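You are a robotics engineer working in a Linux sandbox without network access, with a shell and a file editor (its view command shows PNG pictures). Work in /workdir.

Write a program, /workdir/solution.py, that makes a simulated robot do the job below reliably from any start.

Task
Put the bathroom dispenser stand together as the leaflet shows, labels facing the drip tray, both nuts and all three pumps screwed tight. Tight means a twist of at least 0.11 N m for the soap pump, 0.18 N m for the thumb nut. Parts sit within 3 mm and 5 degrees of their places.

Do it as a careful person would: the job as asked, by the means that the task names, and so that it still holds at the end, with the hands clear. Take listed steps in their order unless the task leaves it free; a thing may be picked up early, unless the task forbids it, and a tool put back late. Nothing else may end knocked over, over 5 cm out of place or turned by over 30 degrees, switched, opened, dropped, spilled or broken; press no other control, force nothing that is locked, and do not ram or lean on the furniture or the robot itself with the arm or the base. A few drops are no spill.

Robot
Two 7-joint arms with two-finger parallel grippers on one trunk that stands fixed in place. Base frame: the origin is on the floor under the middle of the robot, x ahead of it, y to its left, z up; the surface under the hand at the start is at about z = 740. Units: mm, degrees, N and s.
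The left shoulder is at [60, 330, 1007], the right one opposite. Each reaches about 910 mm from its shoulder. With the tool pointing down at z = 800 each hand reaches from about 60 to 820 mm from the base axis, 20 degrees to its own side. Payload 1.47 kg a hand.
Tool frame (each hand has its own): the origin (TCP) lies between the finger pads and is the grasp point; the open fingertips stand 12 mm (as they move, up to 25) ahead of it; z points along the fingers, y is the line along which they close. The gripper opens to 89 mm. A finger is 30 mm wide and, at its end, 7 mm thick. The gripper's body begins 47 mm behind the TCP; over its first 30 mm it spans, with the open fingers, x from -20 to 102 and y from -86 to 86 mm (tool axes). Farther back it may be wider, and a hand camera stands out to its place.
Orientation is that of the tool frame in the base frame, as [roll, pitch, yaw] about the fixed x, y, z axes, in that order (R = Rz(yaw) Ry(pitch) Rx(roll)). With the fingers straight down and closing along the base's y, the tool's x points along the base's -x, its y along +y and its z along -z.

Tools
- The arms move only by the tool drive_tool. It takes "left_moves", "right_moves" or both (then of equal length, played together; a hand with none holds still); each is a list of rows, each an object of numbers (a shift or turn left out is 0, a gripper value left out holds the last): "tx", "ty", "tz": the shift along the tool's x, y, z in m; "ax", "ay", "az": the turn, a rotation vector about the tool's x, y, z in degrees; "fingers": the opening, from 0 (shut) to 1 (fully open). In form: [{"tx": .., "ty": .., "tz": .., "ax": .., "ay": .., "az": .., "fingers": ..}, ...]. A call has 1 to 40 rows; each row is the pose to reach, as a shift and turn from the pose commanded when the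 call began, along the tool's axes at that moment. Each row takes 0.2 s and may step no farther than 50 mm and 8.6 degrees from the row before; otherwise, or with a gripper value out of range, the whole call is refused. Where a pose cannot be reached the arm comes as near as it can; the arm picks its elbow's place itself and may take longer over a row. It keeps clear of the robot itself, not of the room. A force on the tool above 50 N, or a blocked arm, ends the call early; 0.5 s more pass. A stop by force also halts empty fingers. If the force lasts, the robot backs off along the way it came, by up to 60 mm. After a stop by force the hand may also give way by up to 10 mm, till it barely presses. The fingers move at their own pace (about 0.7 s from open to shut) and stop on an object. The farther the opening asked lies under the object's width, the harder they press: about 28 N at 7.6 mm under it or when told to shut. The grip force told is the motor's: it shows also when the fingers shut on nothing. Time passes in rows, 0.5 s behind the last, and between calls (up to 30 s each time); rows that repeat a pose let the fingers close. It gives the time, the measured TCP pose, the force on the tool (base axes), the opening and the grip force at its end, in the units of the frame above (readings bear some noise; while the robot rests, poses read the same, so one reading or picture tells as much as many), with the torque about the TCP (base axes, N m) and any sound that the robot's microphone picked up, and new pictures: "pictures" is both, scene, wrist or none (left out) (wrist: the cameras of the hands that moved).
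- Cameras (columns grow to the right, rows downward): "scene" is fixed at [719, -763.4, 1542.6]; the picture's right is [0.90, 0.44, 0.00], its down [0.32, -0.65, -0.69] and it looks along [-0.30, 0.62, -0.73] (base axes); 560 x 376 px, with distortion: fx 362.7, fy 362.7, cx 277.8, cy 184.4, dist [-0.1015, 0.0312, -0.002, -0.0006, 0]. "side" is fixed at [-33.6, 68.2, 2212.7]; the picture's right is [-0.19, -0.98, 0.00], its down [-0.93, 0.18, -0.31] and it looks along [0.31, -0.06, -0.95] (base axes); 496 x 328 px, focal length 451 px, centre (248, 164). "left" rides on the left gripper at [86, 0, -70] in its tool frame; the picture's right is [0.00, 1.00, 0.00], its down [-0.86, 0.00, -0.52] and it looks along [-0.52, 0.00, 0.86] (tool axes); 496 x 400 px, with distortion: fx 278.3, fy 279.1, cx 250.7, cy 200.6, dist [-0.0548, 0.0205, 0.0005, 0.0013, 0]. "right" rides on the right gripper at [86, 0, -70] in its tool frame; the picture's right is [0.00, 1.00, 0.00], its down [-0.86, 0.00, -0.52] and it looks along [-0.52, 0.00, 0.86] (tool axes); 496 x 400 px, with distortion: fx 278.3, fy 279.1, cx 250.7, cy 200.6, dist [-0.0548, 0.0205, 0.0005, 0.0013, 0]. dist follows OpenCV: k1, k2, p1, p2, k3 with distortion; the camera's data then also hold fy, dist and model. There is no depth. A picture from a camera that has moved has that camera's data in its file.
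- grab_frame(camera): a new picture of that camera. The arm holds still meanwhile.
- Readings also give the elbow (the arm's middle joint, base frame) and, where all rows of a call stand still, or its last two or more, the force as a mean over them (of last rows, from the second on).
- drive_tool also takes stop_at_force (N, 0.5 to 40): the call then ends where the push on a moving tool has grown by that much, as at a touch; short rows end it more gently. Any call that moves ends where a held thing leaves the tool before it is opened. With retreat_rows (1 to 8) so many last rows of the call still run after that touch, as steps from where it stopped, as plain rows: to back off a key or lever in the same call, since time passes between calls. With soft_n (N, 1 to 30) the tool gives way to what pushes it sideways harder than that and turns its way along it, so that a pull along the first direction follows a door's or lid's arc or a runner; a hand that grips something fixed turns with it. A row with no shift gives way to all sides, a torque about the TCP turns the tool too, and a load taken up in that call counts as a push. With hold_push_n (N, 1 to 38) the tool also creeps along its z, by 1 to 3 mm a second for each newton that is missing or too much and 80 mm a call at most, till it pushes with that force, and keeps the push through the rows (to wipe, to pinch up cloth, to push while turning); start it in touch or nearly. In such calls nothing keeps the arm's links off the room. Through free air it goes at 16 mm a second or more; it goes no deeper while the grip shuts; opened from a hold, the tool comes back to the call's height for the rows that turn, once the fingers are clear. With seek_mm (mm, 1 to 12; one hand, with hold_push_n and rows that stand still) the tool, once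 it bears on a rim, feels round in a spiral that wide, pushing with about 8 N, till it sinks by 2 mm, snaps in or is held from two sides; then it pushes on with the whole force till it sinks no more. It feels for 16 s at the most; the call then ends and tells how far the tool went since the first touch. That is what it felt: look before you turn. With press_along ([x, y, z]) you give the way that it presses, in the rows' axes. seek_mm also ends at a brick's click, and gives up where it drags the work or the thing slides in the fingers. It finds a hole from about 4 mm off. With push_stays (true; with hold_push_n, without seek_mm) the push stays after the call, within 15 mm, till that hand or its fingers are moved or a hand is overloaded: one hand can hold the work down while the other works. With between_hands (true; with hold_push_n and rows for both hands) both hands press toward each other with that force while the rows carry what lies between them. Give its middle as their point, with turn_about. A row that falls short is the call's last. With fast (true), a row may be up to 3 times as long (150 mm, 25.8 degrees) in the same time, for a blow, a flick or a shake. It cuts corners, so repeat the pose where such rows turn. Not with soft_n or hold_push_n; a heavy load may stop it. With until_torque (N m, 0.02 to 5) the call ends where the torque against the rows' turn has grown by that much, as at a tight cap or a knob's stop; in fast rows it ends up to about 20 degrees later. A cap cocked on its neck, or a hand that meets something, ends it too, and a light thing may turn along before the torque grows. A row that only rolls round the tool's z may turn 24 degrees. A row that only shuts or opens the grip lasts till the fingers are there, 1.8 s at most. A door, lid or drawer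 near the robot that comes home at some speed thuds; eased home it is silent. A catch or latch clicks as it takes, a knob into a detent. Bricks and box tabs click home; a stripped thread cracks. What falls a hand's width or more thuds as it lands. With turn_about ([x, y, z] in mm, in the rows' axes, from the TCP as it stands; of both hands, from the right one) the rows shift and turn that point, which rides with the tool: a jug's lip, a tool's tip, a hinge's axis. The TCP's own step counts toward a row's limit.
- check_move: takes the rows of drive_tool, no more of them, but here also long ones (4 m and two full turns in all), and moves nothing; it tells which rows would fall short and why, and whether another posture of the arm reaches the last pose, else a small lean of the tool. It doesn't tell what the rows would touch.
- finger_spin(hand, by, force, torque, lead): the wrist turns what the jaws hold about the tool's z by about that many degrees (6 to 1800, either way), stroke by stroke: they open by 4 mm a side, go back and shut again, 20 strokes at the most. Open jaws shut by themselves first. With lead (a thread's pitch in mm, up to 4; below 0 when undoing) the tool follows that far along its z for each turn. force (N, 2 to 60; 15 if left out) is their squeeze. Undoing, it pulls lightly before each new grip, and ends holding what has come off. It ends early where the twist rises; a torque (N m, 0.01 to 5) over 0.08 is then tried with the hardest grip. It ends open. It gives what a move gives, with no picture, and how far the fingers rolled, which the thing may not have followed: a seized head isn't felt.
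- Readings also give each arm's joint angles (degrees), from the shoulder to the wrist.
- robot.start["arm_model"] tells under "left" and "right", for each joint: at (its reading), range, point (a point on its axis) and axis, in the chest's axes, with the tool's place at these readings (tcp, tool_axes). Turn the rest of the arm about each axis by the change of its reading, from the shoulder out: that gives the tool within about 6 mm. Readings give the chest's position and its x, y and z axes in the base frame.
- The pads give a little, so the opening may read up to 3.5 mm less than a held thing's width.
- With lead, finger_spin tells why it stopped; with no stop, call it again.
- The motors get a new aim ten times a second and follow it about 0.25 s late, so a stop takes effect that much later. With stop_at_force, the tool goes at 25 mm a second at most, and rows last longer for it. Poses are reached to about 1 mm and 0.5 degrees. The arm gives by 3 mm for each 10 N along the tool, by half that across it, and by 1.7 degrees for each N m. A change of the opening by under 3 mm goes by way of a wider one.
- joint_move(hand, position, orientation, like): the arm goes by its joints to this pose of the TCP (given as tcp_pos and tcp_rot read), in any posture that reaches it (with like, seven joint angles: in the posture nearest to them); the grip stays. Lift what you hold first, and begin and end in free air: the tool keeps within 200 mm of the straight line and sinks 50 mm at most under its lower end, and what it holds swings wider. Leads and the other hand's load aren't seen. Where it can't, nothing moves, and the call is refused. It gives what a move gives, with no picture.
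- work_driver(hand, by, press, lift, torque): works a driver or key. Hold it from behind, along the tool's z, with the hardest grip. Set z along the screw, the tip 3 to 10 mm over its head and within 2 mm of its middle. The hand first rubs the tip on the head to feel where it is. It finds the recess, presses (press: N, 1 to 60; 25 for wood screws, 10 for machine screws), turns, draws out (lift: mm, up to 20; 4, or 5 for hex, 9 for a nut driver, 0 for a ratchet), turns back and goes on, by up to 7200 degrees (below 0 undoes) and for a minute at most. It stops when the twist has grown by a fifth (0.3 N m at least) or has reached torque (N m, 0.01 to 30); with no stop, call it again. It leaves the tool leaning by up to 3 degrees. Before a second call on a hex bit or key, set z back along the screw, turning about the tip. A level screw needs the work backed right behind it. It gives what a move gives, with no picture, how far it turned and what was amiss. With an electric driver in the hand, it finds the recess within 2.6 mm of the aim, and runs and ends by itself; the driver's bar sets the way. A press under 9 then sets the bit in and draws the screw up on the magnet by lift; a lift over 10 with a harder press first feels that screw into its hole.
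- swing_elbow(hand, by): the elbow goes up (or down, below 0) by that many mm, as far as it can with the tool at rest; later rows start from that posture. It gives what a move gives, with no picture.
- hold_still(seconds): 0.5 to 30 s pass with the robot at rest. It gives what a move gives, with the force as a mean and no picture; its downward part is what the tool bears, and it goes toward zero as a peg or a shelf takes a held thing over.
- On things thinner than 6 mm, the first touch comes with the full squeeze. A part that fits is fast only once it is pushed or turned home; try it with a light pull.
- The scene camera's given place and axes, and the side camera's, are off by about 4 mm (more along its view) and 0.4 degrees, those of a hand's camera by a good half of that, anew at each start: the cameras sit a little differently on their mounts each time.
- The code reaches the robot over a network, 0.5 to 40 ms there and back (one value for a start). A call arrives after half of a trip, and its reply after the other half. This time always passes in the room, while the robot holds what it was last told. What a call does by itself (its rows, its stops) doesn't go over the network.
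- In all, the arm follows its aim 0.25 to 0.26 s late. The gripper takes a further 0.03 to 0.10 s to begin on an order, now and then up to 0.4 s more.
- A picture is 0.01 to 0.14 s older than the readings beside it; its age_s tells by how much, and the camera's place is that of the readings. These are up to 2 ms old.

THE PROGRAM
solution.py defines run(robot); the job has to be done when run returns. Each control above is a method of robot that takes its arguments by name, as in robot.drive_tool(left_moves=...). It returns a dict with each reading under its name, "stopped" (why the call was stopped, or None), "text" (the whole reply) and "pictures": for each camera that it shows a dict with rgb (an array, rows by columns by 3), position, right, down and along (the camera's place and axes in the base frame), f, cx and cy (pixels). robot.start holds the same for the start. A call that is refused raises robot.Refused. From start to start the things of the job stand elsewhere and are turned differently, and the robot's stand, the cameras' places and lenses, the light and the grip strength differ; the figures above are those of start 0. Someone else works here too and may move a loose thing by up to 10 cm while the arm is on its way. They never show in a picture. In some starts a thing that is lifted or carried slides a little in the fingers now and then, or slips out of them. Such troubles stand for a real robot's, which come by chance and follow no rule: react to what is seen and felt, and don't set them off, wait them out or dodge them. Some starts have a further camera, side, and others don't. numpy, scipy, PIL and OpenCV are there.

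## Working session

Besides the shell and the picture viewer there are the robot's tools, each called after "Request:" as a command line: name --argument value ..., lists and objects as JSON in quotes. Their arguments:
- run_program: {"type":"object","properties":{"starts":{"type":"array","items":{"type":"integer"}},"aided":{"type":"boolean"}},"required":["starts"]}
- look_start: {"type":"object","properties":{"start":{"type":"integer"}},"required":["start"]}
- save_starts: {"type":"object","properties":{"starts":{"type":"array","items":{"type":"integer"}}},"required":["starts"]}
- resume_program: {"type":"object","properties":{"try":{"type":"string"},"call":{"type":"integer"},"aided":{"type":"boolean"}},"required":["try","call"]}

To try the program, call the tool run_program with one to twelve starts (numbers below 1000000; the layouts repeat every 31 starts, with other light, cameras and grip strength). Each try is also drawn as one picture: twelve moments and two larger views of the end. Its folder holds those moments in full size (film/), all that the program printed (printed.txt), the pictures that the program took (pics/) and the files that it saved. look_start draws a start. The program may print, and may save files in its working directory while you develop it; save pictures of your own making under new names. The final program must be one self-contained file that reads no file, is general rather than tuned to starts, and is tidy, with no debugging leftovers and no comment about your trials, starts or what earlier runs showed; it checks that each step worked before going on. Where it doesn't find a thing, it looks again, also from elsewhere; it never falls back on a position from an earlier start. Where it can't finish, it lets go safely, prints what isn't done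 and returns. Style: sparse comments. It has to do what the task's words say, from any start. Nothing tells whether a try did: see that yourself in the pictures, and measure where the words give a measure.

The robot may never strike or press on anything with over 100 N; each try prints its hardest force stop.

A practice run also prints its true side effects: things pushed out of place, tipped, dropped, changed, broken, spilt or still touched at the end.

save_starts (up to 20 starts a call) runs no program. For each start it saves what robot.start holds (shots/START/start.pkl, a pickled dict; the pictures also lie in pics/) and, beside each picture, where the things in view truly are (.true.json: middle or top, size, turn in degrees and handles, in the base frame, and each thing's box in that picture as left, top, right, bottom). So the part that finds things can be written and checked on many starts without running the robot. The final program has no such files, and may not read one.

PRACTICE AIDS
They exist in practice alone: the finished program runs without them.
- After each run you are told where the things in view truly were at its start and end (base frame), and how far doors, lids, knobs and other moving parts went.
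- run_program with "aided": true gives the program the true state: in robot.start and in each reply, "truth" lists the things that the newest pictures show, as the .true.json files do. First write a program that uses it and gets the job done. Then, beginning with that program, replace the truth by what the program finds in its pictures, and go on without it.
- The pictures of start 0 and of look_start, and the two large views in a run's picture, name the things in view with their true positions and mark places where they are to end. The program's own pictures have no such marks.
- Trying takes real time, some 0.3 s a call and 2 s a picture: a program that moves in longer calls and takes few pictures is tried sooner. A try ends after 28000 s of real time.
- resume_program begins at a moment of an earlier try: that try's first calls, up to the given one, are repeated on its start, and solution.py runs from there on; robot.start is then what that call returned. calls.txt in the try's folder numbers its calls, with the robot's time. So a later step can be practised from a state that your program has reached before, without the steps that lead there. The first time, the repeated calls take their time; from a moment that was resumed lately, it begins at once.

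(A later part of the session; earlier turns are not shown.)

```bash
cd /workdir; ls; ls src tools runs; wc -l src/*.py tools/*; cat src/p1_geometry.py src/p2_parts.py
```

```text
__pycache__
pics
runs
shots
solution.py
src
start0
tools
view
runs:
002_start1
004_start0
006_start0
007_start1
007_start10
007_start15
007_start2
007_start4
007_start8
008_start29
009_start29
010_start29
011_start29
012_start29
013_start29

src:
e1.py
e2.py
e3.py
e4.py
e5.py
e6.py
e7.py
e8.py
p1_geometry.py
p2_parts.py
p3_fit.py
p4_arm.py
x_base.py
x_lab.py

tools:
ba.py
bx.sh
dev.py
geo.py
last.sh
lay.py
mont.py
opt.py
ov.py
snaps.py
   25 src/e1.py
   38 src/e2.py
   10 src/e3.py
   36 src/e4.py
   31 src/e5.py
   21 src/e6.py
   11 src/e7.py
   17 src/e8.py
  256 src/p1_geometry.py
   67 src/p2_parts.py
  169 src/p3_fit.py
  147 src/p4_arm.py
   77 src/x_base.py
   72 src/x_lab.py
   55 tools/ba.py
    2 tools/bx.sh
   34 tools/dev.py
   32 tools/geo.py
    2 tools/last.sh
   26 tools/lay.py
   10 tools/mont.py
   15 tools/opt.py
   13 tools/ov.py
   15 tools/snaps.py
 1181 total
"""Assembles the bathroom dispenser stand. Units: mm, degrees, N; poses are 4 x 4 matrices."""
import itertools

import cv2
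import numpy as np
from scipy import ndimage
from scipy.spatial.transform import Rotation

TABLE = 740.0
OPEN = 89.0
UP = np.array([0.0, 0.0, 1.0])


class Trouble(Exception):
    """A step did not work."""


# ---------------------------------------------------------------- poses

def norm(v):
    return np.linalg.norm(v, axis=-1)


def unit(v):
    v = np.asarray(v, float)
    return v / np.maximum(norm(v), 1e-9)[..., None]


def frame(axes=np.eye(3), origin=(0, 0, 0)):
    pose = np.eye(4)
    pose[:3, :3], pose[:3, 3] = axes, origin
    return pose


def shift(x=0, y=0, z=0):
    return frame(origin=(x, y, z))


def turn(x=0, y=0, z=0):
    return frame(Rotation.from_rotvec([x, y, z], degrees=True).as_matrix())


def upright(x, y, yaw=0, z=TABLE):
    return shift(x, y, z) @ turn(z=yaw)


def inverse(pose):
    return frame(pose[:3, :3].T, -pose[:3, :3].T @ pose[:3, 3])


def apply(pose, points):
    return np.asarray(points, float) @ pose[:3, :3].T + pose[:3, 3]


def rotation_between(a, b):
    return Rotation.from_matrix(b[:3, :3] @ a[:3, :3].T).as_rotvec(degrees=True)


def yaw_of(pose):
    return np.degrees(np.arctan2(pose[1, 0], pose[0, 0]))


def angle_between(a, b):
    return np.degrees(np.arccos(np.clip(unit(a) @ unit(b), -1, 1)))


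def nudged(pose, twist):
    """The pose shifted, and turned about its own origin, in base axes."""
    return frame(turn(*twist[3:])[:3, :3] @ pose[:3, :3], pose[:3, 3] + twist[:3])


def blend(a, b, part):
    return nudged(a, part * np.r_[b[:3, 3] - a[:3, 3], rotation_between(a, b)])


def aimed(z, x):
    """Axes with this z, and with x as near to the given one as can be."""
    z = unit(z)
    y = unit(np.cross(z, x))
    return np.c_[np.cross(y, z), y, z]


def lattice(*axes):
    return np.array(list(itertools.product(*axes)), float)


# ---------------------------------------------------------------- solids
# An outline is a set of rows: point, normal of the plane through eye and edge, tone.
# The tone is -1 where the inside is darker than the outside, 1 where lighter, else 0.

NO_EDGES = np.zeros((0, 7))


def edge_rows(points, tangents, outward, eye, tone):
    normals = unit(np.cross(points - eye, tangents))
    normals *= np.where(np.sum(normals * outward, -1) < 0, -1, 1)[:, None]
    return np.c_[points, normals, np.full(len(points), tone)]


def line_rows(a, b, outward, eye, tone, gap):
    count = max(1, int(norm(b - a) / gap))
    parts = (np.arange(count)[:, None] + 0.5) / count
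    return edge_rows(a + parts * (b - a), b - a, outward, eye, tone)


def circle(count):
    angles = np.arange(count) * 2 * np.pi / count
    return np.c_[np.cos(angles), np.sin(angles), np.zeros(count)]


class Box:
    def __init__(self, x, y, z, tone=0, fillet=0, edges=True):
        spans = np.array([s if np.ndim(s) else (-s, s) for s in (x, y, z)], float)
        self.mid, self.half = spans.mean(1), np.ptp(spans, axis=1) / 2
        self.tone, self.fillet, self.edges = tone, fillet, edges
        self.corners = self.mid + self.half * lattice(*[(-1, 1)] * 3)

    def distance(self, points):
        d = np.abs(points - self.mid) - self.half
        return norm(np.maximum(d, 0)) + np.minimum(d.max(-1), 0)

    def hides(self, eye, points):
        half = self.half - min(0.4 + 0.6 * self.fillet, 0.8 * self.half.min())
        rays = points - eye + 1e-9
        a, b = (self.mid - half - eye) / rays, (self.mid + half - eye) / rays
        return np.maximum(np.minimum(a, b).max(1), 0) < np.minimum(np.maximum(a, b).min(1), 1)

    def outline(self, eye, gap):
        rows, core, axes = [NO_EDGES], self.half - self.fillet, np.eye(3)
        for k, si, sj in itertools.product(range(3 * self.edges), (-1, 1), (-1, 1)):
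            ni, nj = si * axes[k - 1], sj * axes[k - 2]
            mid, along = self.mid + (ni + nj) * core, axes[k] * core
            facing = sum(n @ (eye - mid) > 0 for n in (ni, nj))
            if facing == 1 or facing == 2 and not self.fillet:
                new = line_rows(mid - along, mid + along, ni + nj, eye, self.tone * (facing == 1), gap)
                new[:, :3] += self.fillet * new[:, 3:6]
                rows.append(new)
        return np.vstack(rows)

    def skin(self, gap):
        points = lattice(*[np.linspace(-h, h, int(2 * h / gap) + 2) for h in self.half])
        return self.mid + points[np.isclose(np.abs(points), self.half).any(1)]


class Cylinder:
    def __init__(self, radius, z, x=0, y=0, tone=0, edges=True):
        self.radius, self.mid, self.half = radius, np.array([x, y, np.mean(z)]), np.ptp(z) / 2
        self.tone, self.edges = tone, edges
        self.corners = np.vstack([self.mid + radius * circle(16) + s * self.half * UP for s in (-1, 1)])

    def distance(self, points):
        p = points - self.mid
        r, z = norm(p[..., :2]) - self.radius, np.abs(p[..., 2]) - self.half
        return np.hypot(np.maximum(r, 0), np.maximum(z, 0)) + np.minimum(np.maximum(r, z), 0)

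    def hides(self, eye, points):
        o, rays = eye - self.mid, points - eye + 1e-9
        a, b = np.sum(rays[:, :2] ** 2, 1), rays[:, :2] @ o[:2]
        root = np.sqrt(np.maximum(b * b - a * (o[:2] @ o[:2] - (self.radius - 0.4) ** 2), 0))
        caps = (np.array([[-1], [1]]) * (self.half - 0.4) - o[2]) / rays[:, 2]
        enter = np.maximum(np.maximum((-b - root) / a, caps.min(0)), 0)
        return enter < np.minimum(np.minimum((-b + root) / a, caps.max(0)), 1)

    def outline(self, eye, gap):
        rows, o = [NO_EDGES], eye - self.mid
        if not self.edges:
            return NO_EDGES
        ring = circle(max(10, int(6.3 * self.radius / gap)))
        for s in (-1, 1):
            points = self.mid + self.radius * ring + s * self.half * UP
            side, cap = ring @ o > self.radius, s * o[2] > self.half
            new = edge_rows(points, np.cross(UP, ring), ring + s * UP, eye, self.tone)
            rows.append(new[(side != cap) | (cap and not self.tone)])
            if norm(o[:2]) > self.radius:
                a = np.arctan2(o[1], o[0]) + s * np.arccos(self.radius / norm(o[:2]))
                out = np.array([np.cos(a), np.sin(a), 0])
                mid = self.mid + self.radius * out
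                rows.append(line_rows(mid - self.half * UP, mid + self.half * UP, out, eye, self.tone, gap))
        return np.vstack(rows)

    def skin(self, gap):
        ring = circle(max(4, int(6.3 * self.radius / gap) + 1)) * self.radius
        levels = np.linspace(-self.half, self.half, int(2 * self.half / gap) + 2)
        return np.vstack([self.mid + ring + z * UP for z in levels])


class Ring:
    """A round edge on a face that looks up."""

    def __init__(self, radius, z, x=0, y=0, tone=0):
        self.radius, self.mid, self.tone = radius, np.array([x, y, z]), tone

    def outline(self, eye, gap):
        if eye[2] < self.mid[2]:
            return NO_EDGES
        ring = circle(max(10, int(6.3 * self.radius / gap)))
        return edge_rows(self.mid + self.radius * ring, np.cross(UP, ring), ring, eye, self.tone)


class Patch:
    """A rectangular edge on a face; it shows from the side that u x v points to."""

    def __init__(self, mid, u, v, tone=0):
        self.mid, self.u, self.v = (np.array(a, float) for a in (mid, u, v))
        self.tone = tone

    def outline(self, eye, gap):
        if unit(np.cross(self.u, self.v)) @ unit(eye - self.mid) < 0.2:
            return NO_EDGES
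        sides = [(s * a, b) for a, b in ((self.u, self.v), (self.v, self.u)) for s in (-1, 1)]
        return np.vstack([line_rows(self.mid + a - b, self.mid + a + b, a, eye, self.tone, gap) for a, b in sides])


class Line:
    def __init__(self, a, b, outward, tone=0):
        self.a, self.b, self.outward = (np.array(v, float) for v in (a, b, outward))
        self.tone = tone

    def outline(self, eye, gap):
        return line_rows(self.a, self.b, self.outward, eye, self.tone, gap)


class Thing:
    def __init__(self, name, solids, marks=(), pose=None):
        self.name, self.solids, self.marks, self.pose = name, solids, list(marks), pose
        corners = np.vstack([s.corners for s in solids])
        self.bounds = Box(*np.c_[corners.min(0), corners.max(0)])

    @property
    def middle(self):
        return apply(self.pose, self.bounds.mid)

    def distance(self, points, within=np.inf):
        local = apply(inverse(self.pose), points)
        d = self.bounds.distance(local)
        near = d < within
        if near.any():
            d[near] = np.min([s.distance(local[near]) for s in self.solids], 0)
        return d

    def hides(self, eye, points):
        back = inverse(self.pose)
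        eye, points = apply(back, eye), apply(back, points)
        hidden = self.bounds.hides(eye, points)
        if hidden.any():
            hidden[hidden] = np.any([s.hides(eye, points[hidden]) for s in self.solids], 0)
        return hidden

    def outline(self, eye, gap):
        eye = apply(inverse(self.pose), eye)
        rows = np.vstack([part.outline(eye, gap) for part in self.solids + self.marks])
        return np.c_[apply(self.pose, rows[:, :3]), rows[:, 3:6] @ self.pose[:3, :3].T, rows[:, 6]]

    def skin(self, gap):
        return np.vstack([s.skin(gap) for s in self.solids])



# ---------------------------------------------------------------- the parts
# Each stands on its own z = 0. On the stand, x runs from the first bottle to the last
# and -y points to the tray. A bottle's label and a pump's spout also look along -y.

PLATE, ROW, TRAY_ROW, PITCH, POSTS, POST_TOP, STUD_TOP = 12.0, 22.0, -31.0, 70.0, 126.0, 108.0, 126.0
BOTTLE_TOP, BAR_TOP, COLLAR = 117.0, 6.0, (62.2, 78.0)


def make_stand():
    solids = [Box(142, 55, (0, PLATE), fillet=4.5), Box(95, (TRAY_ROW - 21, TRAY_ROW + 21), (PLATE, 15), edges=False)]
    marks = [Patch((0, TRAY_ROW, 14), (93.2, 0, 0), (0, 19.4, 0))]
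    for x in (-PITCH, 0, PITCH):
        solids.append(Box((x - 26.5, x + 26.5), (ROW - 26.5, ROW + 26.5), (PLATE, 33), edges=False))
        marks.append(Patch((x, ROW, 33.2), (24.7, 0, 0), (0, 24.7, 0)))
    for x in (-POSTS, POSTS):
        solids += [Cylinder(6.9, (PLATE, POST_TOP), x, ROW), Cylinder(3.1, (POST_TOP, STUD_TOP), x, ROW)]
    return Thing("stand", solids, marks)


def make_bottle(name):
    solids = [Box(21.6, 21.6, (0, 94.7), fillet=3), Cylinder(10.7, (94.7, BOTTLE_TOP))]
    return Thing(name, solids, [Ring(7.6, BOTTLE_TOP, tone=-1)])


def make_bar():
    marks = [Ring(12.2, BAR_TOP, x) for x in (-PITCH, 0, PITCH)] + [Ring(4.3, BAR_TOP, x) for x in (-POSTS, POSTS)]
    return Thing("bar", [Box(140, 19, (0, BAR_TOP), fillet=0.1)], marks)


def make_tray():
    return Thing("tray", [Box(90, 17, (0, 16), tone=-1, fillet=5)], [Patch((0, 0, 16), (88, 0, 0), (0, 14.5, 0), -1)])


def make_nut():
    return Thing("nut", [Cylinder(13, (3.7, 17.4)), Cylinder(7, (0, 3.7), edges=False)])


def make_pump():
    return Thing("pump", [Cylinder(15.7, COLLAR, tone=-1), Cylinder(11.4, (87, 100.2), tone=-1),
                          Cylinder(4, (COLLAR[1], 87), edges=False), Cylinder(2.2, (0.6, COLLAR[0]), tone=1),
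                          Box(3.1, (-34, -9), (93.2, 99.4), tone=-1, fillet=2.9)])


def finger_reach(opening):
    """How far the fingertips stand ahead of the TCP."""
    return np.sqrt(55 ** 2 - (opening / 2 - 9) ** 2) - 30


def finger_hulls(opening):
    tip, y = finger_reach(opening), opening / 2
    hulls = [lattice((-16, 15), (y - 0.5, y + 6.5), (tip - 45, tip - 0.5)),
             lattice((-9, 9), (y, y + 13), (tip - 45, tip - 12)),
             np.vstack([lattice((-17, 17), (y, y + 19), (tip - 38, tip - 52)),
                        lattice((-17, 17), (8, 54 + 0.38 * opening), (-45,))])]
    return [hull * [1, side, 1] for hull in hulls for side in (-1, 1)]


def shut_fingers(tool):
    marks = []
    for s in (-1, 1):
        marks += [Line((15, 2 * s, 22.8), (15, 5.4 * s, 22.8), UP, -1),
                  Line((15, 6.1 * s, 22), (15, 6.1 * s, 12), (0, s, 0), -1),
                  Line((8.6, 8 * s, 11.8), (8.6, 12 * s, 11.8), UP, -1),
                  Line((8.6, 12.8 * s, 11), (8.6, 12.8 * s, -3), (0, s, 0), -1)]
    return Thing("fingers", [Box(1, 1, 1, edges=False)], marks, tool)
```

```bash
cd /workdir; cat src/p3_fit.py src/p4_arm.py
```

```text
# ---------------------------------------------------------------- pictures

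CAMERA = frame(aimed((-0.517, 0, 0.856), (0, 1, 0)), (85.6, 0, -70.4))


class View:
    """A picture without distortion. Its camera's mount error is shared, and is refined in place."""

    def __init__(self, picture, mount, tool=None, opening=0):
        self.focal = np.array([picture["f"], picture.get("fy", picture["f"])])
        self.centre = np.array([picture["cx"], picture["cy"]])
        rgb = np.asarray(picture["rgb"])
        self.size = np.array(rgb.shape[1::-1])
        matrix = np.vstack([np.c_[np.diag(self.focal), self.centre], UP])
        maps = cv2.initUndistortRectifyMap(matrix, np.array(picture.get("dist", np.zeros(5)), float), None,
                                           matrix, tuple(self.size), cv2.CV_32FC1)
        self.rgb = cv2.remap(rgb.astype(np.float32), *maps, cv2.INTER_CUBIC, borderMode=cv2.BORDER_REPLICATE)
        self.rgb = np.maximum(self.rgb, 0)
        self.smooth = cv2.GaussianBlur(self.rgb, (0, 0), 0.6)
        place = picture["position"] if tool is None else apply(tool, CAMERA[:3, 3])
        self.given = frame(aimed(picture["along"], picture["right"]), place)
        self.mount, self.tool = mount, tool
        self.free = np.zeros(rgb.shape[:2], np.float32)
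        self.free[3:-3, 3:-3] = 1
        if tool is not None:
            for hull in finger_hulls(opening):
                self.paint(self.free, apply(tool, hull), 0, grow=3)

    @property
    def pose(self):
        return self.given @ shift(*self.mount[:3]) @ turn(*self.mount[3:])

    @property
    def eye(self):
        return self.pose[:3, 3]

    def project(self, points):
        local = apply(inverse(self.pose), points)
        return local[..., :2] / np.maximum(local[..., 2:], 5) * self.focal + self.centre

    def rays(self, pixels):
        flat = (np.asarray(pixels, float) - self.centre) / self.focal
        return unit(np.concatenate([flat, np.ones_like(flat[..., :1])], -1)) @ self.pose[:3, :3].T

    def paint(self, image, corners, value, grow=0):
        hull = cv2.convexHull(np.round(self.project(corners) * 8).astype(np.int32))
        cv2.fillConvexPoly(image, hull, value, shift=3)
        if grow:
            cv2.polylines(image, [hull], True, value, 2 * grow, shift=3)

    def sees(self, points, blockers):
        seen = sample(self.free, self.project(points)) > 0.9
        for thing in blockers:
            if seen.any():
                seen[seen] = ~thing.hides(self.eye, points[seen])
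        return seen


def sample(image, pixels):
    shape = pixels.shape[:-1]
    flat = pixels.reshape(-1, 2).astype(np.float32)
    padded = np.pad(flat, ((0, 256 - len(flat) % 256), (0, 0))).reshape(-1, 256, 2)
    values = cv2.remap(image, padded, None, cv2.INTER_LINEAR).reshape(-1, *image.shape[2:])
    return values[:len(flat)].reshape(shape + image.shape[2:])


class EdgeMatch:
    """The steps in brightness or colour that lie across a thing's visible edges in one view."""

    def __init__(self, thing, view, blockers, reach, own=False):
        pose = view.pose
        eye = pose[:3, 3]
        rows = thing.outline(eye, max(1.5, 4 * norm(thing.middle - eye) / view.focal[0]))
        if own:
            rows = rows[~thing.hides(eye, rows[:, :3])]
        else:
            rows = rows[view.sees(rows[:, :3], [thing] + [b for b in blockers if b is not thing])]
        self.points, normals, tones = rows[:, :3], rows[:, 3:6], rows[:, 6:]
        local, local_normals = apply(inverse(pose), self.points), normals @ pose[:3, :3]
        across = unit(local_normals[:, :2])
        scale = (view.focal[0] / local[:, 2] / norm(local_normals[:, :2]))[:, None]
        lever = np.radians(np.cross(self.points - thing.pose[:3, 3], normals))
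        self.by_pose = scale * np.c_[normals, lever]
        self.by_mount = -scale * np.c_[local_normals, np.radians(np.cross(local, local_normals))]

        pitch = 0.7
        steps = np.arange(-reach - 2, reach + 2.01, pitch)
        pixels = view.project(self.points)[:, None] + steps[:, None] * across[:, None]
        along = across[:, None, ::-1] * [1, -1]
        profile = np.mean([sample(view.smooth, pixels + k * along) for k in (-1.2, 0, 1.2)], 0)
        slope = (profile[:, 2:] - profile[:, :-2]) / (2 * pitch) / (profile.mean(1, keepdims=True) + 30)
        size = norm(slope) / np.sqrt(3) * (tones * slope.sum(-1) <= 0)
        before, at, after = size[:, :-2], size[:, 1:-1], size[:, 2:]
        peak = (at > before) & (at >= after)
        if not own:
            peak &= sample(view.free, pixels[:, 2:-2]) > 0.5
        self.offsets = steps[2:-2] + pitch * 0.5 * (before - after) / np.minimum(before - 2 * at + after, -1e-9) * peak
        self.strength = peak * at ** 2 / (at ** 2 + 0.04 ** 2)

    def support(self, width=1.0):
        return np.max(self.strength * np.exp(-0.5 * (self.offsets / width) ** 2), 1, initial=0)

    def pull(self, moved, width):
        misses = self.offsets - moved[:, None]
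        weights = self.strength * np.exp(-0.5 * (misses / width) ** 2)
        total = weights.sum(1)
        return (weights * self.offsets).sum(1) / (total + 1e-9), total / (total + 0.15)


def freedom(shifts, turns, axes=np.eye(3)):
    """How far a pose may be off along and about these axes, as a basis of twists."""
    return np.kron(np.eye(2), axes) * np.r_[shifts, turns]


FLAT = freedom((20, 20, 0), (0, 0, 15))
MOUNT_SPREAD = np.array([2.0, 2.0, 2.0, 0.2, 0.2, 0.2])


def fit(thing, views, blockers, basis=FLAT, widths=(4, 2, 1)):
    """Moves the thing till its edges meet those in the views; gives the part of them that is borne out."""
    total = np.zeros(basis.shape[1])
    for width in widths:
        matches = [EdgeMatch(thing, view, blockers, 2.5 * width) for view in views]
        step = np.zeros_like(total)
        for _ in range(8):
            normal, right = np.eye(len(step)), -total
            for match in matches:
                jacobian = match.by_pose @ basis
                target, weight = match.pull(jacobian @ step, width)
                weighted = jacobian.T * weight / (1 + width) ** 2
                normal, right = normal + weighted @ jacobian, right + weighted @ target
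            step = np.linalg.solve(normal, right)
        thing.pose, total = nudged(thing.pose, basis @ step), total + step
    return edge_support(thing, views, blockers)


def edge_support(thing, views, blockers):
    support = np.concatenate([EdgeMatch(thing, view, blockers, 2).support() for view in views])
    return support.sum() / (len(support) + 5)


def calibrate(things, views, blockers, fingers=(), widths=(2, 1.2, 0.8, 0.8)):
    """Refines the cameras' mounts together with the poses of things that stand on the table."""
    mounts = list({id(view.mount): view.mount for view in views}.values())
    count = 6 * (len(things) + len(mounts))
    slot = {id(item): slice(6 * i, 6 * i + 6) for i, item in enumerate(list(things) + mounts)}
    for width in widths:
        pairs = [(t, v, EdgeMatch(t, v, blockers, 2.5 * width)) for t in things for v in views]
        pairs += [(None, v, EdgeMatch(shut_fingers(v.tool), v, (), 4 * width, own=True)) for v in fingers]
        step = np.zeros(count)
        for _ in range(8):
            normal, right = np.eye(count), np.zeros(count)
            for mount in mounts:
                right[slot[id(mount)]] = -mount / MOUNT_SPREAD
            for thing, view, match in pairs:
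                jacobian = np.zeros((len(match.points), count))
                jacobian[:, slot[id(view.mount)]] = match.by_mount * MOUNT_SPREAD
                if thing:
                    jacobian[:, slot[id(thing)]] = match.by_pose @ FLAT
                target, weight = match.pull(jacobian @ step, width if thing else 1.5 * width)
                weighted = jacobian.T * weight / (1 + width) ** 2
                normal, right = normal + weighted @ jacobian, right + weighted @ target
            step = np.linalg.solve(normal, right)
        for thing in things:
            thing.pose = nudged(thing.pose, FLAT @ step[slot[id(thing)]])
        for mount in mounts:
            mount += MOUNT_SPREAD * step[slot[id(mount)]]



# ---------------------------------------------------------------- arms

def about(axis, point, angles):
    """Poses that turn about a line, one for each angle."""
    poses = np.tile(np.eye(4), (len(angles), 1, 1))
    poses[:, :3, :3] = Rotation.from_rotvec(np.outer(angles, axis), degrees=True).as_matrix()
    poses[:, :3, 3] = point - poses[:, :3, :3] @ point
    return poses


def signed_angle(a, b, axis):
    return np.degrees(np.arctan2(np.sum(np.cross(a, b) * axis, -1), np.sum(a * b, -1)))


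class Chain:
    """An arm's kinematics. Its postures keep the elbow up, in the plane of shoulder and wrist."""

    def __init__(self, model, chest):
        self.limits = np.array(model["range"], float)
        self.axes, self.points = unit(model["axis"]) @ chest[:3, :3].T, apply(chest, model["point"])
        self.tool = chest @ frame(aimed(model["tool_axes"][2], model["tool_axes"][0]), model["tcp"])
        links = self.links(-np.array([model["at"]]))[0]
        self.axes = np.einsum("kij,kj->ki", links[:, :3, :3], self.axes)
        self.points = np.einsum("kij,kj->ki", links[:, :3, :3], self.points) + links[:, :3, 3]
        self.tool, self.shoulder = links[6] @ self.tool, self.points[1]

    def links(self, joints):
        steps = [about(*joint) for joint in zip(self.axes, self.points, np.transpose(joints))]
        return np.stack(list(itertools.accumulate(steps, np.matmul)), 1)

    def forward(self, joints):
        return self.links(joints)[:, 6] @ self.tool

    def reaching(self, wrist):
        """Azimuth, upper arm's rise and forearm's rise that bring the wrist here, and the reach left over."""
        upper, fore = (d[0] + 1j * d[2] for d in (self.points[3] - self.shoulder, self.points[5] - self.points[3]))
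        d = wrist - self.shoulder
        span = norm(d[..., :2]) + 1j * d[..., 2]
        cosine = (abs(upper) ** 2 + abs(span) ** 2 - abs(fore) ** 2) / (2 * abs(upper) * abs(span))
        elbow = abs(upper) * np.exp(1j * (np.angle(span) + np.arccos(np.clip(cosine, -1, 1))))
        spare = abs(upper) + abs(fore) - abs(span)
        return np.arctan2(d[..., 1], d[..., 0]), np.angle(elbow / upper), np.angle((span - elbow) / fore), spare

    def solve(self, poses, near=None, spare=6):
        """Joint angles for each pose; NaN where it is out of reach."""
        def wrist(moves):
            point = moves[..., :3, :3] @ self.points[5] + moves[..., :3, 3]
            azimuth, upper, fore, left = self.reaching(point)
            rise = fore + np.arctan2(self.axes[4, 2], self.axes[4, 0])
            forearm = np.stack([np.cos(rise) * np.cos(azimuth), np.cos(rise) * np.sin(azimuth), np.sin(rise)], -1)
            return azimuth, upper, fore, left, forearm, moves[..., :3, :3] @ self.axes[5]

        moves = np.reshape(poses, (-1, 4, 4)) @ inverse(self.tool)
        rolls = np.linspace(*self.limits[6] + [4, -4], 58)
        *_, forearm, hinge = wrist(moves[:, None] @ about(self.axes[6], self.points[6], -rolls))
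        skew = np.sum(forearm * hinge, -1)
        rows, cols = np.nonzero(skew[:, :-1] * skew[:, 1:] < 0)
        result = np.full((len(moves), 7), np.nan)
        if not len(rows):
            return result
        roll = rolls[cols] + (rolls[1] - rolls[0]) * skew[rows, cols] / (skew[rows, cols] - skew[rows, cols + 1])
        azimuth, upper, fore, left, forearm, hinge = wrist(moves[rows] @ about(self.axes[6], self.points[6], -roll))
        level = np.c_[-np.sin(azimuth), np.cos(azimuth), 0 * azimuth] * self.axes[5, 1]
        ahead = moves[rows, :3, :3] @ self.axes[6]
        joints = np.c_[np.degrees(azimuth) * self.axes[0, 2], -np.degrees(upper) * self.axes[1, 1], 0 * roll,
                       np.degrees(upper - fore) * self.axes[3, 1], signed_angle(level, hinge, forearm),
                       signed_angle(forearm * (self.axes[4] @ self.axes[6]), ahead, hinge), roll]
        joints[:, 3] = (joints[:, 3] + 90) % 360 - 90
        good = (left > spare) & np.all((joints > self.limits[:, 0] + 4) & (joints < self.limits[:, 1] - 4), 1)
        if near is None:
            cost = np.abs(joints[:, 4])
        else:
            cost = np.abs(joints - np.broadcast_to(near, result.shape)[rows]).max(1)
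        order = np.argsort(-cost[good])
        result[rows[good][order]] = joints[good][order]
        return result


class Arm:
    def __init__(self, robot, state, side):
        self.robot, self.state, self.side = robot, state, side
        self.outward = 1 if side == "left" else -1
        chest = frame(np.transpose(state["chest axes"]), state["chest position"])
        self.chain = Chain(state["arm_model"][side], chest)
        self.mount, self.aim = np.zeros(6), self.pose

    def reading(self, name):
        return np.array(self.state[f"{self.side}_{name}"], float)

    @property
    def pose(self):
        return frame(Rotation.from_euler("xyz", self.reading("tcp_rot"), degrees=True).as_matrix(),
                     self.reading("tcp_pos"))

    @property
    def joints(self):
        return self.reading("joint angles")

    @property
    def opening(self):
        return float(self.reading("grip_width"))

    def call(self, name, **arguments):
        try:
            reply = getattr(self.robot, name)(**arguments)
        except self.robot.Refused as refusal:
            raise Trouble(f"the {self.side} arm refused {name}: {refusal}") from refusal
        self.state.update(reply)
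        return reply

    def look(self):
        picture = self.call("grab_frame", camera=self.side)["pictures"][self.side]
        return View(picture, self.mount, self.pose, self.opening)

    def follow(self, poses, opening=None, **options):
        """Drives through the poses, a row each; gives the reason if it was stopped."""
        for first in range(0, len(poses), 40):
            rows = []
            for pose in poses[first:first + 40]:
                local = inverse(self.aim) @ pose
                values = np.r_[local[:3, 3] / 1000, rotation_between(np.eye(4), local)].tolist()
                rows.append(dict(zip(("tx", "ty", "tz", "ax", "ay", "az"), values)))
                if opening is not None:
                    rows[-1]["fingers"] = float(np.clip(opening / OPEN, 0, 1))
            stopped = self.call("drive_tool", **{f"{self.side}_moves": rows}, **options)["stopped"]
            self.aim = self.pose if stopped or "hold_push_n" in options or "soft_n" in options else pose
            if stopped:
                return stopped
        return None

    def line(self, goal, step=30, opening=None, **options):
        far, angle = norm(goal[:3, 3] - self.aim[:3, 3]), norm(rotation_between(self.aim, goal))
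        count = int(max(far / step, angle / min(8, step))) + 1
        return self.follow([blend(self.aim, goal, (i + 1) / count) for i in range(count)], opening, **options)

    def grip(self, opening):
        self.follow([self.aim], opening)
        return self.opening

    def jump(self, goal, joints):
        angles = Rotation.from_matrix(goal[:3, :3]).as_euler("xyz", degrees=True)
        stopped = self.call("joint_move", hand=self.side, position=goal[:3, 3].tolist(),
                            orientation=angles.tolist(), like=joints.tolist())["stopped"]
        self.aim = self.pose if stopped else goal
        return stopped
```

```bash
cd /workdir; cat src/x_lab.py; cat src/e8.py; cat tools/dev.py; cat src/e3.py
```

```text
import pickle
np.set_printoptions(suppress=True,linewidth=200,precision=1)
DOWN=frame(np.diag([-1.,1,-1]))
class LabArm(Arm):
    n=0; quiet=False
    def call(self,name,**k):
        o=Arm.call(self,name,**k); self.last=o; return o
    def rep(self,what,goal=None):
        if self.quiet: return
        p=self.pose; o=self.last
        extra=[l for l in o['text'].split('\n') if not l.startswith(('time_s','left_','right_','chest','left joints','right joints'))]
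        err='' if goal is None else f"err {p[:3,3]-goal[:3,3]} {rotation_between(goal,p)}"
        st=(o['stopped'] or '')[:70]; extra=[e for e in extra if e and e!=o['stopped']]
        print(f"{self.state['time_s']:.1f} {self.side[0]} {what} {p[:3,3]} {err} q{self.joints.round().astype(int)} F{self.reading('ft_force')} T{self.state[self.side+'_torque']} w{self.opening} g{self.reading('gripper_force')} {st}",*extra)
    def jm(self,goal):
        q=self.chain.solve(goal)[0]
        if np.isnan(q[0]): print('NO IK',goal[:3,3]); return False
        self.jump(goal,q); self.rep('jm',goal); return True
    def go(self,goal,**k):
        s=self.line(goal,**k); self.rep('go',goal); return s
    def by(self,x=0,y=0,z=0,**k): return self.go(shift(x,y,z)@self.aim,**k)
    def g(self,w): self.grip(w); self.rep('grip')
    def snap(self,cam=None):
        cam=cam or self.side
        P=self.call('grab_frame',camera=cam)['pictures'][cam]
        pickle.dump((P,{k:v for k,v in self.state.items() if k!='pictures'}),open(f'snap_{LabArm.n:03d}_{cam}.pkl','wb')); print('snap',LabArm.n,cam); LabArm.n+=1
        return View(P,self.mount,self.pose,self.opening) if cam==self.side else None
    def view(self,target,dist,yaw,elev):
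        T=turn(z=yaw)@turn(y=-(90-elev-31.1))@DOWN
        T[:3,3]=np.array(target)-T[:3,:3]@(dist*unit([-0.517,0,0.856])+[86,0,-70])
        if self.jm(T): return self.snap()
    def park(self): self.jm(shift(300,560*self.outward,1150)@turn(z=180+40*self.outward)@DOWN)
    def truth(self,name='',show=True):
        T=[t for t in self.state.get('truth',[]) if name in t['name']]
        if show:
            for t in T: print('   T',t['name'],t['centre'],t['yaw'],t['tilt'],t['foot_top_z'],{k:v for k,v in t.items() if k not in('name','centre','yaw','tilt','foot_top_z','size')})
        return T
def lab(robot):
    state=dict(robot.start)
    if 'arm_model' not in state: state['arm_model']=ARM_MODEL
    return LabArm(robot,state,'left'),LabArm(robot,state,'right')
ARM_MODEL={'left': {'at': [39.12, -15.61, -3.24, 103.37, -0.87, 92.21, -144.01], 'range': [[-175.0, 175.0], [-116.0, 118.0], [-175.0, 175.0], [-3.0, 181.0], [-175.0, 175.0], [-95.0, 178.0], [-175.0, 175.0]], 'point': [[60.0, 330.0, 0.0], [60.0, 330.0, 0.0], [-1.2, 379.8, 282.2], [39.9, 350.2, 296.3], [315.1, 151.9, 387.0], [315.1, 151.9, 387.0], [376.6, 107.2, 290.0]], 'axis': [[0.0, 0.0, -1.0], [0.631, 0.7758, 0.0], [0.2088, -0.1698, -0.9631], [0.5878, 0.8089, -0.0152], [-0.8087, 0.5869, -0.0387], [0.5874, 0.8093, 0.0], [0.0, 0.0001, 1.0]], 'slides': [False, False, False, False, False, False, False], 'tcp': [376.6, 107.2, 140.2], 'tool_axes': [[-1.0, -0.0004, 0.0], [-0.0004, 1.0, -0.0001], [0.0, -0.0001, -1.0]]}, 'right': {'at': [78.34, -35.39, -43.83, 118.38, -23.66, 88.85, -139.24], 'range': [[-175.0, 175.0], [-116.0, 118.0], [-175.0, 175.0], [-3.0, 181.0], [-175.0, 175.0], [-95.0, 178.0], [-175.0, 175.0]], 'point': [[60.0, -330.0, 0.0], [60.0, -330.0, 0.0], [25.7, -496.2, 238.9], [67.5, -473.3, 260.8], [348.2,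 -272.2, 324.9], [348.2, -272.2, 324.9], [405.7, -222.5, 228.0]], 'axis': [[0.0, 0.0, 1.0], [-0.9794, 0.2021, 0.0], [-0.1171, -0.5672, 0.8152], [-0.5924, 0.6987, 0.4011], [0.7569, 0.6532, -0.0199], [-0.6533, 0.7571, -0.0002], [0.0002, -0.0001, -1.0]], 'slides': [False, False, False, False, False, False, False], 'tcp': [405.8, -222.5, 78.2], 'tool_axes': [[-1.0, -0.0005, -0.0002], [-0.0005, 1.0, -0.0001], [0.0002, -0.0001, -1.0]]}}
def fine(a,goal,tol=.5):
    r=rotation_between(a.pose,goal)
    if norm(r)>.3: a.line(nudged(a.aim,np.r_[goal[:3,3]-a.pose[:3,3],r]))
    for i in range(5):
        e=goal[:3,3]-a.pose[:3,3]
        if norm(e[:2])<tol and abs(e[2])<1: break
        a.line(shift(*e)@a.aim)
    a.rep(f'fine{i}',goal)
def inhand(a,thing,G,blockers=()):
    v=a.snap(); thing.pose=a.pose@inverse(G)
    s=fit(thing,[v],blockers,freedom((6,.3,4),(1,5,.5),a.pose[:3,:3]),widths=(4,2,1))
    G2=inverse(thing.pose)@a.pose; d=G@inverse(G2)
    print('inhand',round(s,2),(G@np.eye(4))[:3,3],G2[:3,3],rotation_between(G,G2),'at',thing.pose[:3,3]); return G2
M29={'left':[1.61,-2,.28,-.24,.02,-.48],'right':[-.24,1.13,-3.71,-.07,.03,-.04]}
def findpump(c,views):
    t=make_pump(); best=[]
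    for yaw in range(0,360,10):
        for roll in(90,-90):
            t.pose=shift(*c)@turn(z=yaw)@turn(x=100)@turn(z=roll)@shift(0,10,-50)
            best.append((np.mean(np.concatenate([EdgeMatch(t,v,[],8).support(5) for v in views[:2]])),yaw,roll,t.pose))
    best.sort(key=lambda b:-b[0]); out=[]
    for b in best[:8]:
        t.pose=b[3]; out.append((fit(t,views,[],freedom((10,10,5),(10,10,10)),(8,4,2,1)),t.pose))
    s,p=max(out,key=lambda o:o[0]); print('pump',s,p[:3,3],angle_between(p[:3,2],UP)); return p
def pumpgrasp(P,t,cam):
    c=apply(P,[0,0,70]); h=unit(P[:3,2]*[1,1,0]); t=np.radians(t)
    z=-np.cos(t)*UP-np.sin(t)*h
    need=TABLE+2.5+24.5*np.cos(t)+15*abs(np.sin(t))
    return frame(aimed(z,h*cam),c-z*(need-c[2])/np.cos(t))
def run(robot):
    L,R=lab(robot)
    L.mount[:]=M29['left']; R.mount[:]=M29['right']
    S=upright(479.3,-103.7,-84.8)
    R.by(z=100)
    V=[R.view([385,-297,755],250,y,75) for y in (130,230)]
    P=findpump([385,-297,758],V)
    for t,cam in ((45,-1),(30,-1),(25,1)):
        T=pumpgrasp(P,t,cam); G=inverse(P)@T
        print(t,cam,R.chain.solve(T),L.chain.solve(T))
        for az in range(0,360,30):
            Q=S@shift(70,ROW,129-62.2)@turn(z=az)@G
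            print('   ',az,Q[:3,2],R.chain.solve(np.array([Q,shift(z=80)@Q])).round().tolist())
    T=pumpgrasp(P,45,-1); G=inverse(P)@T
    R.g(52); R.jm(shift(z=120)@T@shift(z=-50)); R.go(T@shift(z=-50)); R.snap(); R.go(T@shift(z=-4)); fine(R,T); R.g(0); R.snap(); R.by(z=200); R.snap()
    G=inhand(R,make_pump(),G); R.truth('pump')
    print(repr(G.round(5).tolist()))
import sys; sys.path.append("/workdir/tools")
import sys,os,glob,pickle,json,time
import numpy as np, cv2
_src=''.join(open(f).read() for f in sorted(glob.glob('/workdir/src/p[0-9]*.py')))
open('/tmp/_lib.py','w').write(_src)
exec(compile(_src,'/tmp/_lib.py','exec'))
def snapf(d,i): return pickle.load(open(glob.glob(f'{d}/snap_{i:03d}_*.pkl')[0],'rb'))+(glob.glob(f'{d}/snap_{i:03d}_*.pkl')[0].split('_')[-1][:-4],)
def toolpose(L,h): return frame(Rotation.from_euler('xyz',L[h+'_tcp_rot'],degrees=True).as_matrix(),L[h+'_tcp_pos'])
def loadviews(d,idx,mounts=None):
    mounts=mounts if mounts is not None else {}
    out=[]
    for i in idx:
        P,L,c=snapf(d,i); m=mounts.setdefault(c,np.zeros(6))
        v=View(P,m,toolpose(L,c),L[c+'_grip_width']) if c in('left','right') else View(P,m)
        v.cam=c; v.L=L; out.append(v)
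    return out
def draw(view,things,s=2,blockers=None,crop=None,mask=False,own=False):
    im=np.clip((view.rgb[...,::-1]/255.)**0.7*280,0,255).astype(np.uint8)
    if mask: im[view.free<.5]=im[view.free<.5]//2+np.array([60,0,0],np.uint8)
    im=cv2.resize(im,None,fx=s,fy=s,interpolation=cv2.INTER_CUBIC)
    for t in things:
        m=EdgeMatch(t,view,things if blockers is None else blockers,2,own=own)
        for p,q in zip(view.project(m.points),m.support()):
            cv2.circle(im,tuple(np.round(((p+.5)*s-.5)*8).astype(int)),6,(0,int(255*min(1,q*2)),int(255*(1-q))),-1,cv2.LINE_AA,3)
    if crop is not None:
        c=(view.project(crop[0])*s).astype(int); h=crop[1]
        im=cv2.getRectSubPix(im,(2*h,2*crop[-1]),tuple(map(float,c)))
    return im
def montage(ims,cols,out):
    H=max(i.shape[0] for i in ims);W=max(i.shape[1] for i in ims)
    ims=[np.pad(i,((0,H-i.shape[0]),(0,W-i.shape[1]),(0,0))) for i in ims]
    while len(ims)%cols: ims.append(ims[0]*0)
    cv2.imwrite(out,np.vstack([np.hstack(ims[i:i+cols]) for i in range(0,len(ims),cols)]))
np.set_printoptions(suppress=True,linewidth=180,precision=2)
def run(robot):
    x=X(robot)
    x.call('drive_tool',left_moves=[{'fingers':0}],right_moves=[{'fingers':0}])
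    x.jm('left',[300,560,1150],Rz(220)@DOWN)
    for h,s in(('right',-1),('left',1)):
        for cx,cy in((480,130),(720,130),(720,430),(480,450)):
            x.look(h,[cx,cy*s,740],425,180,90)
        x.jm(h,[300,560*s,1150],Rz(180+40*s)@DOWN)
        if h=='right': pass
    x.snap('scene')
```

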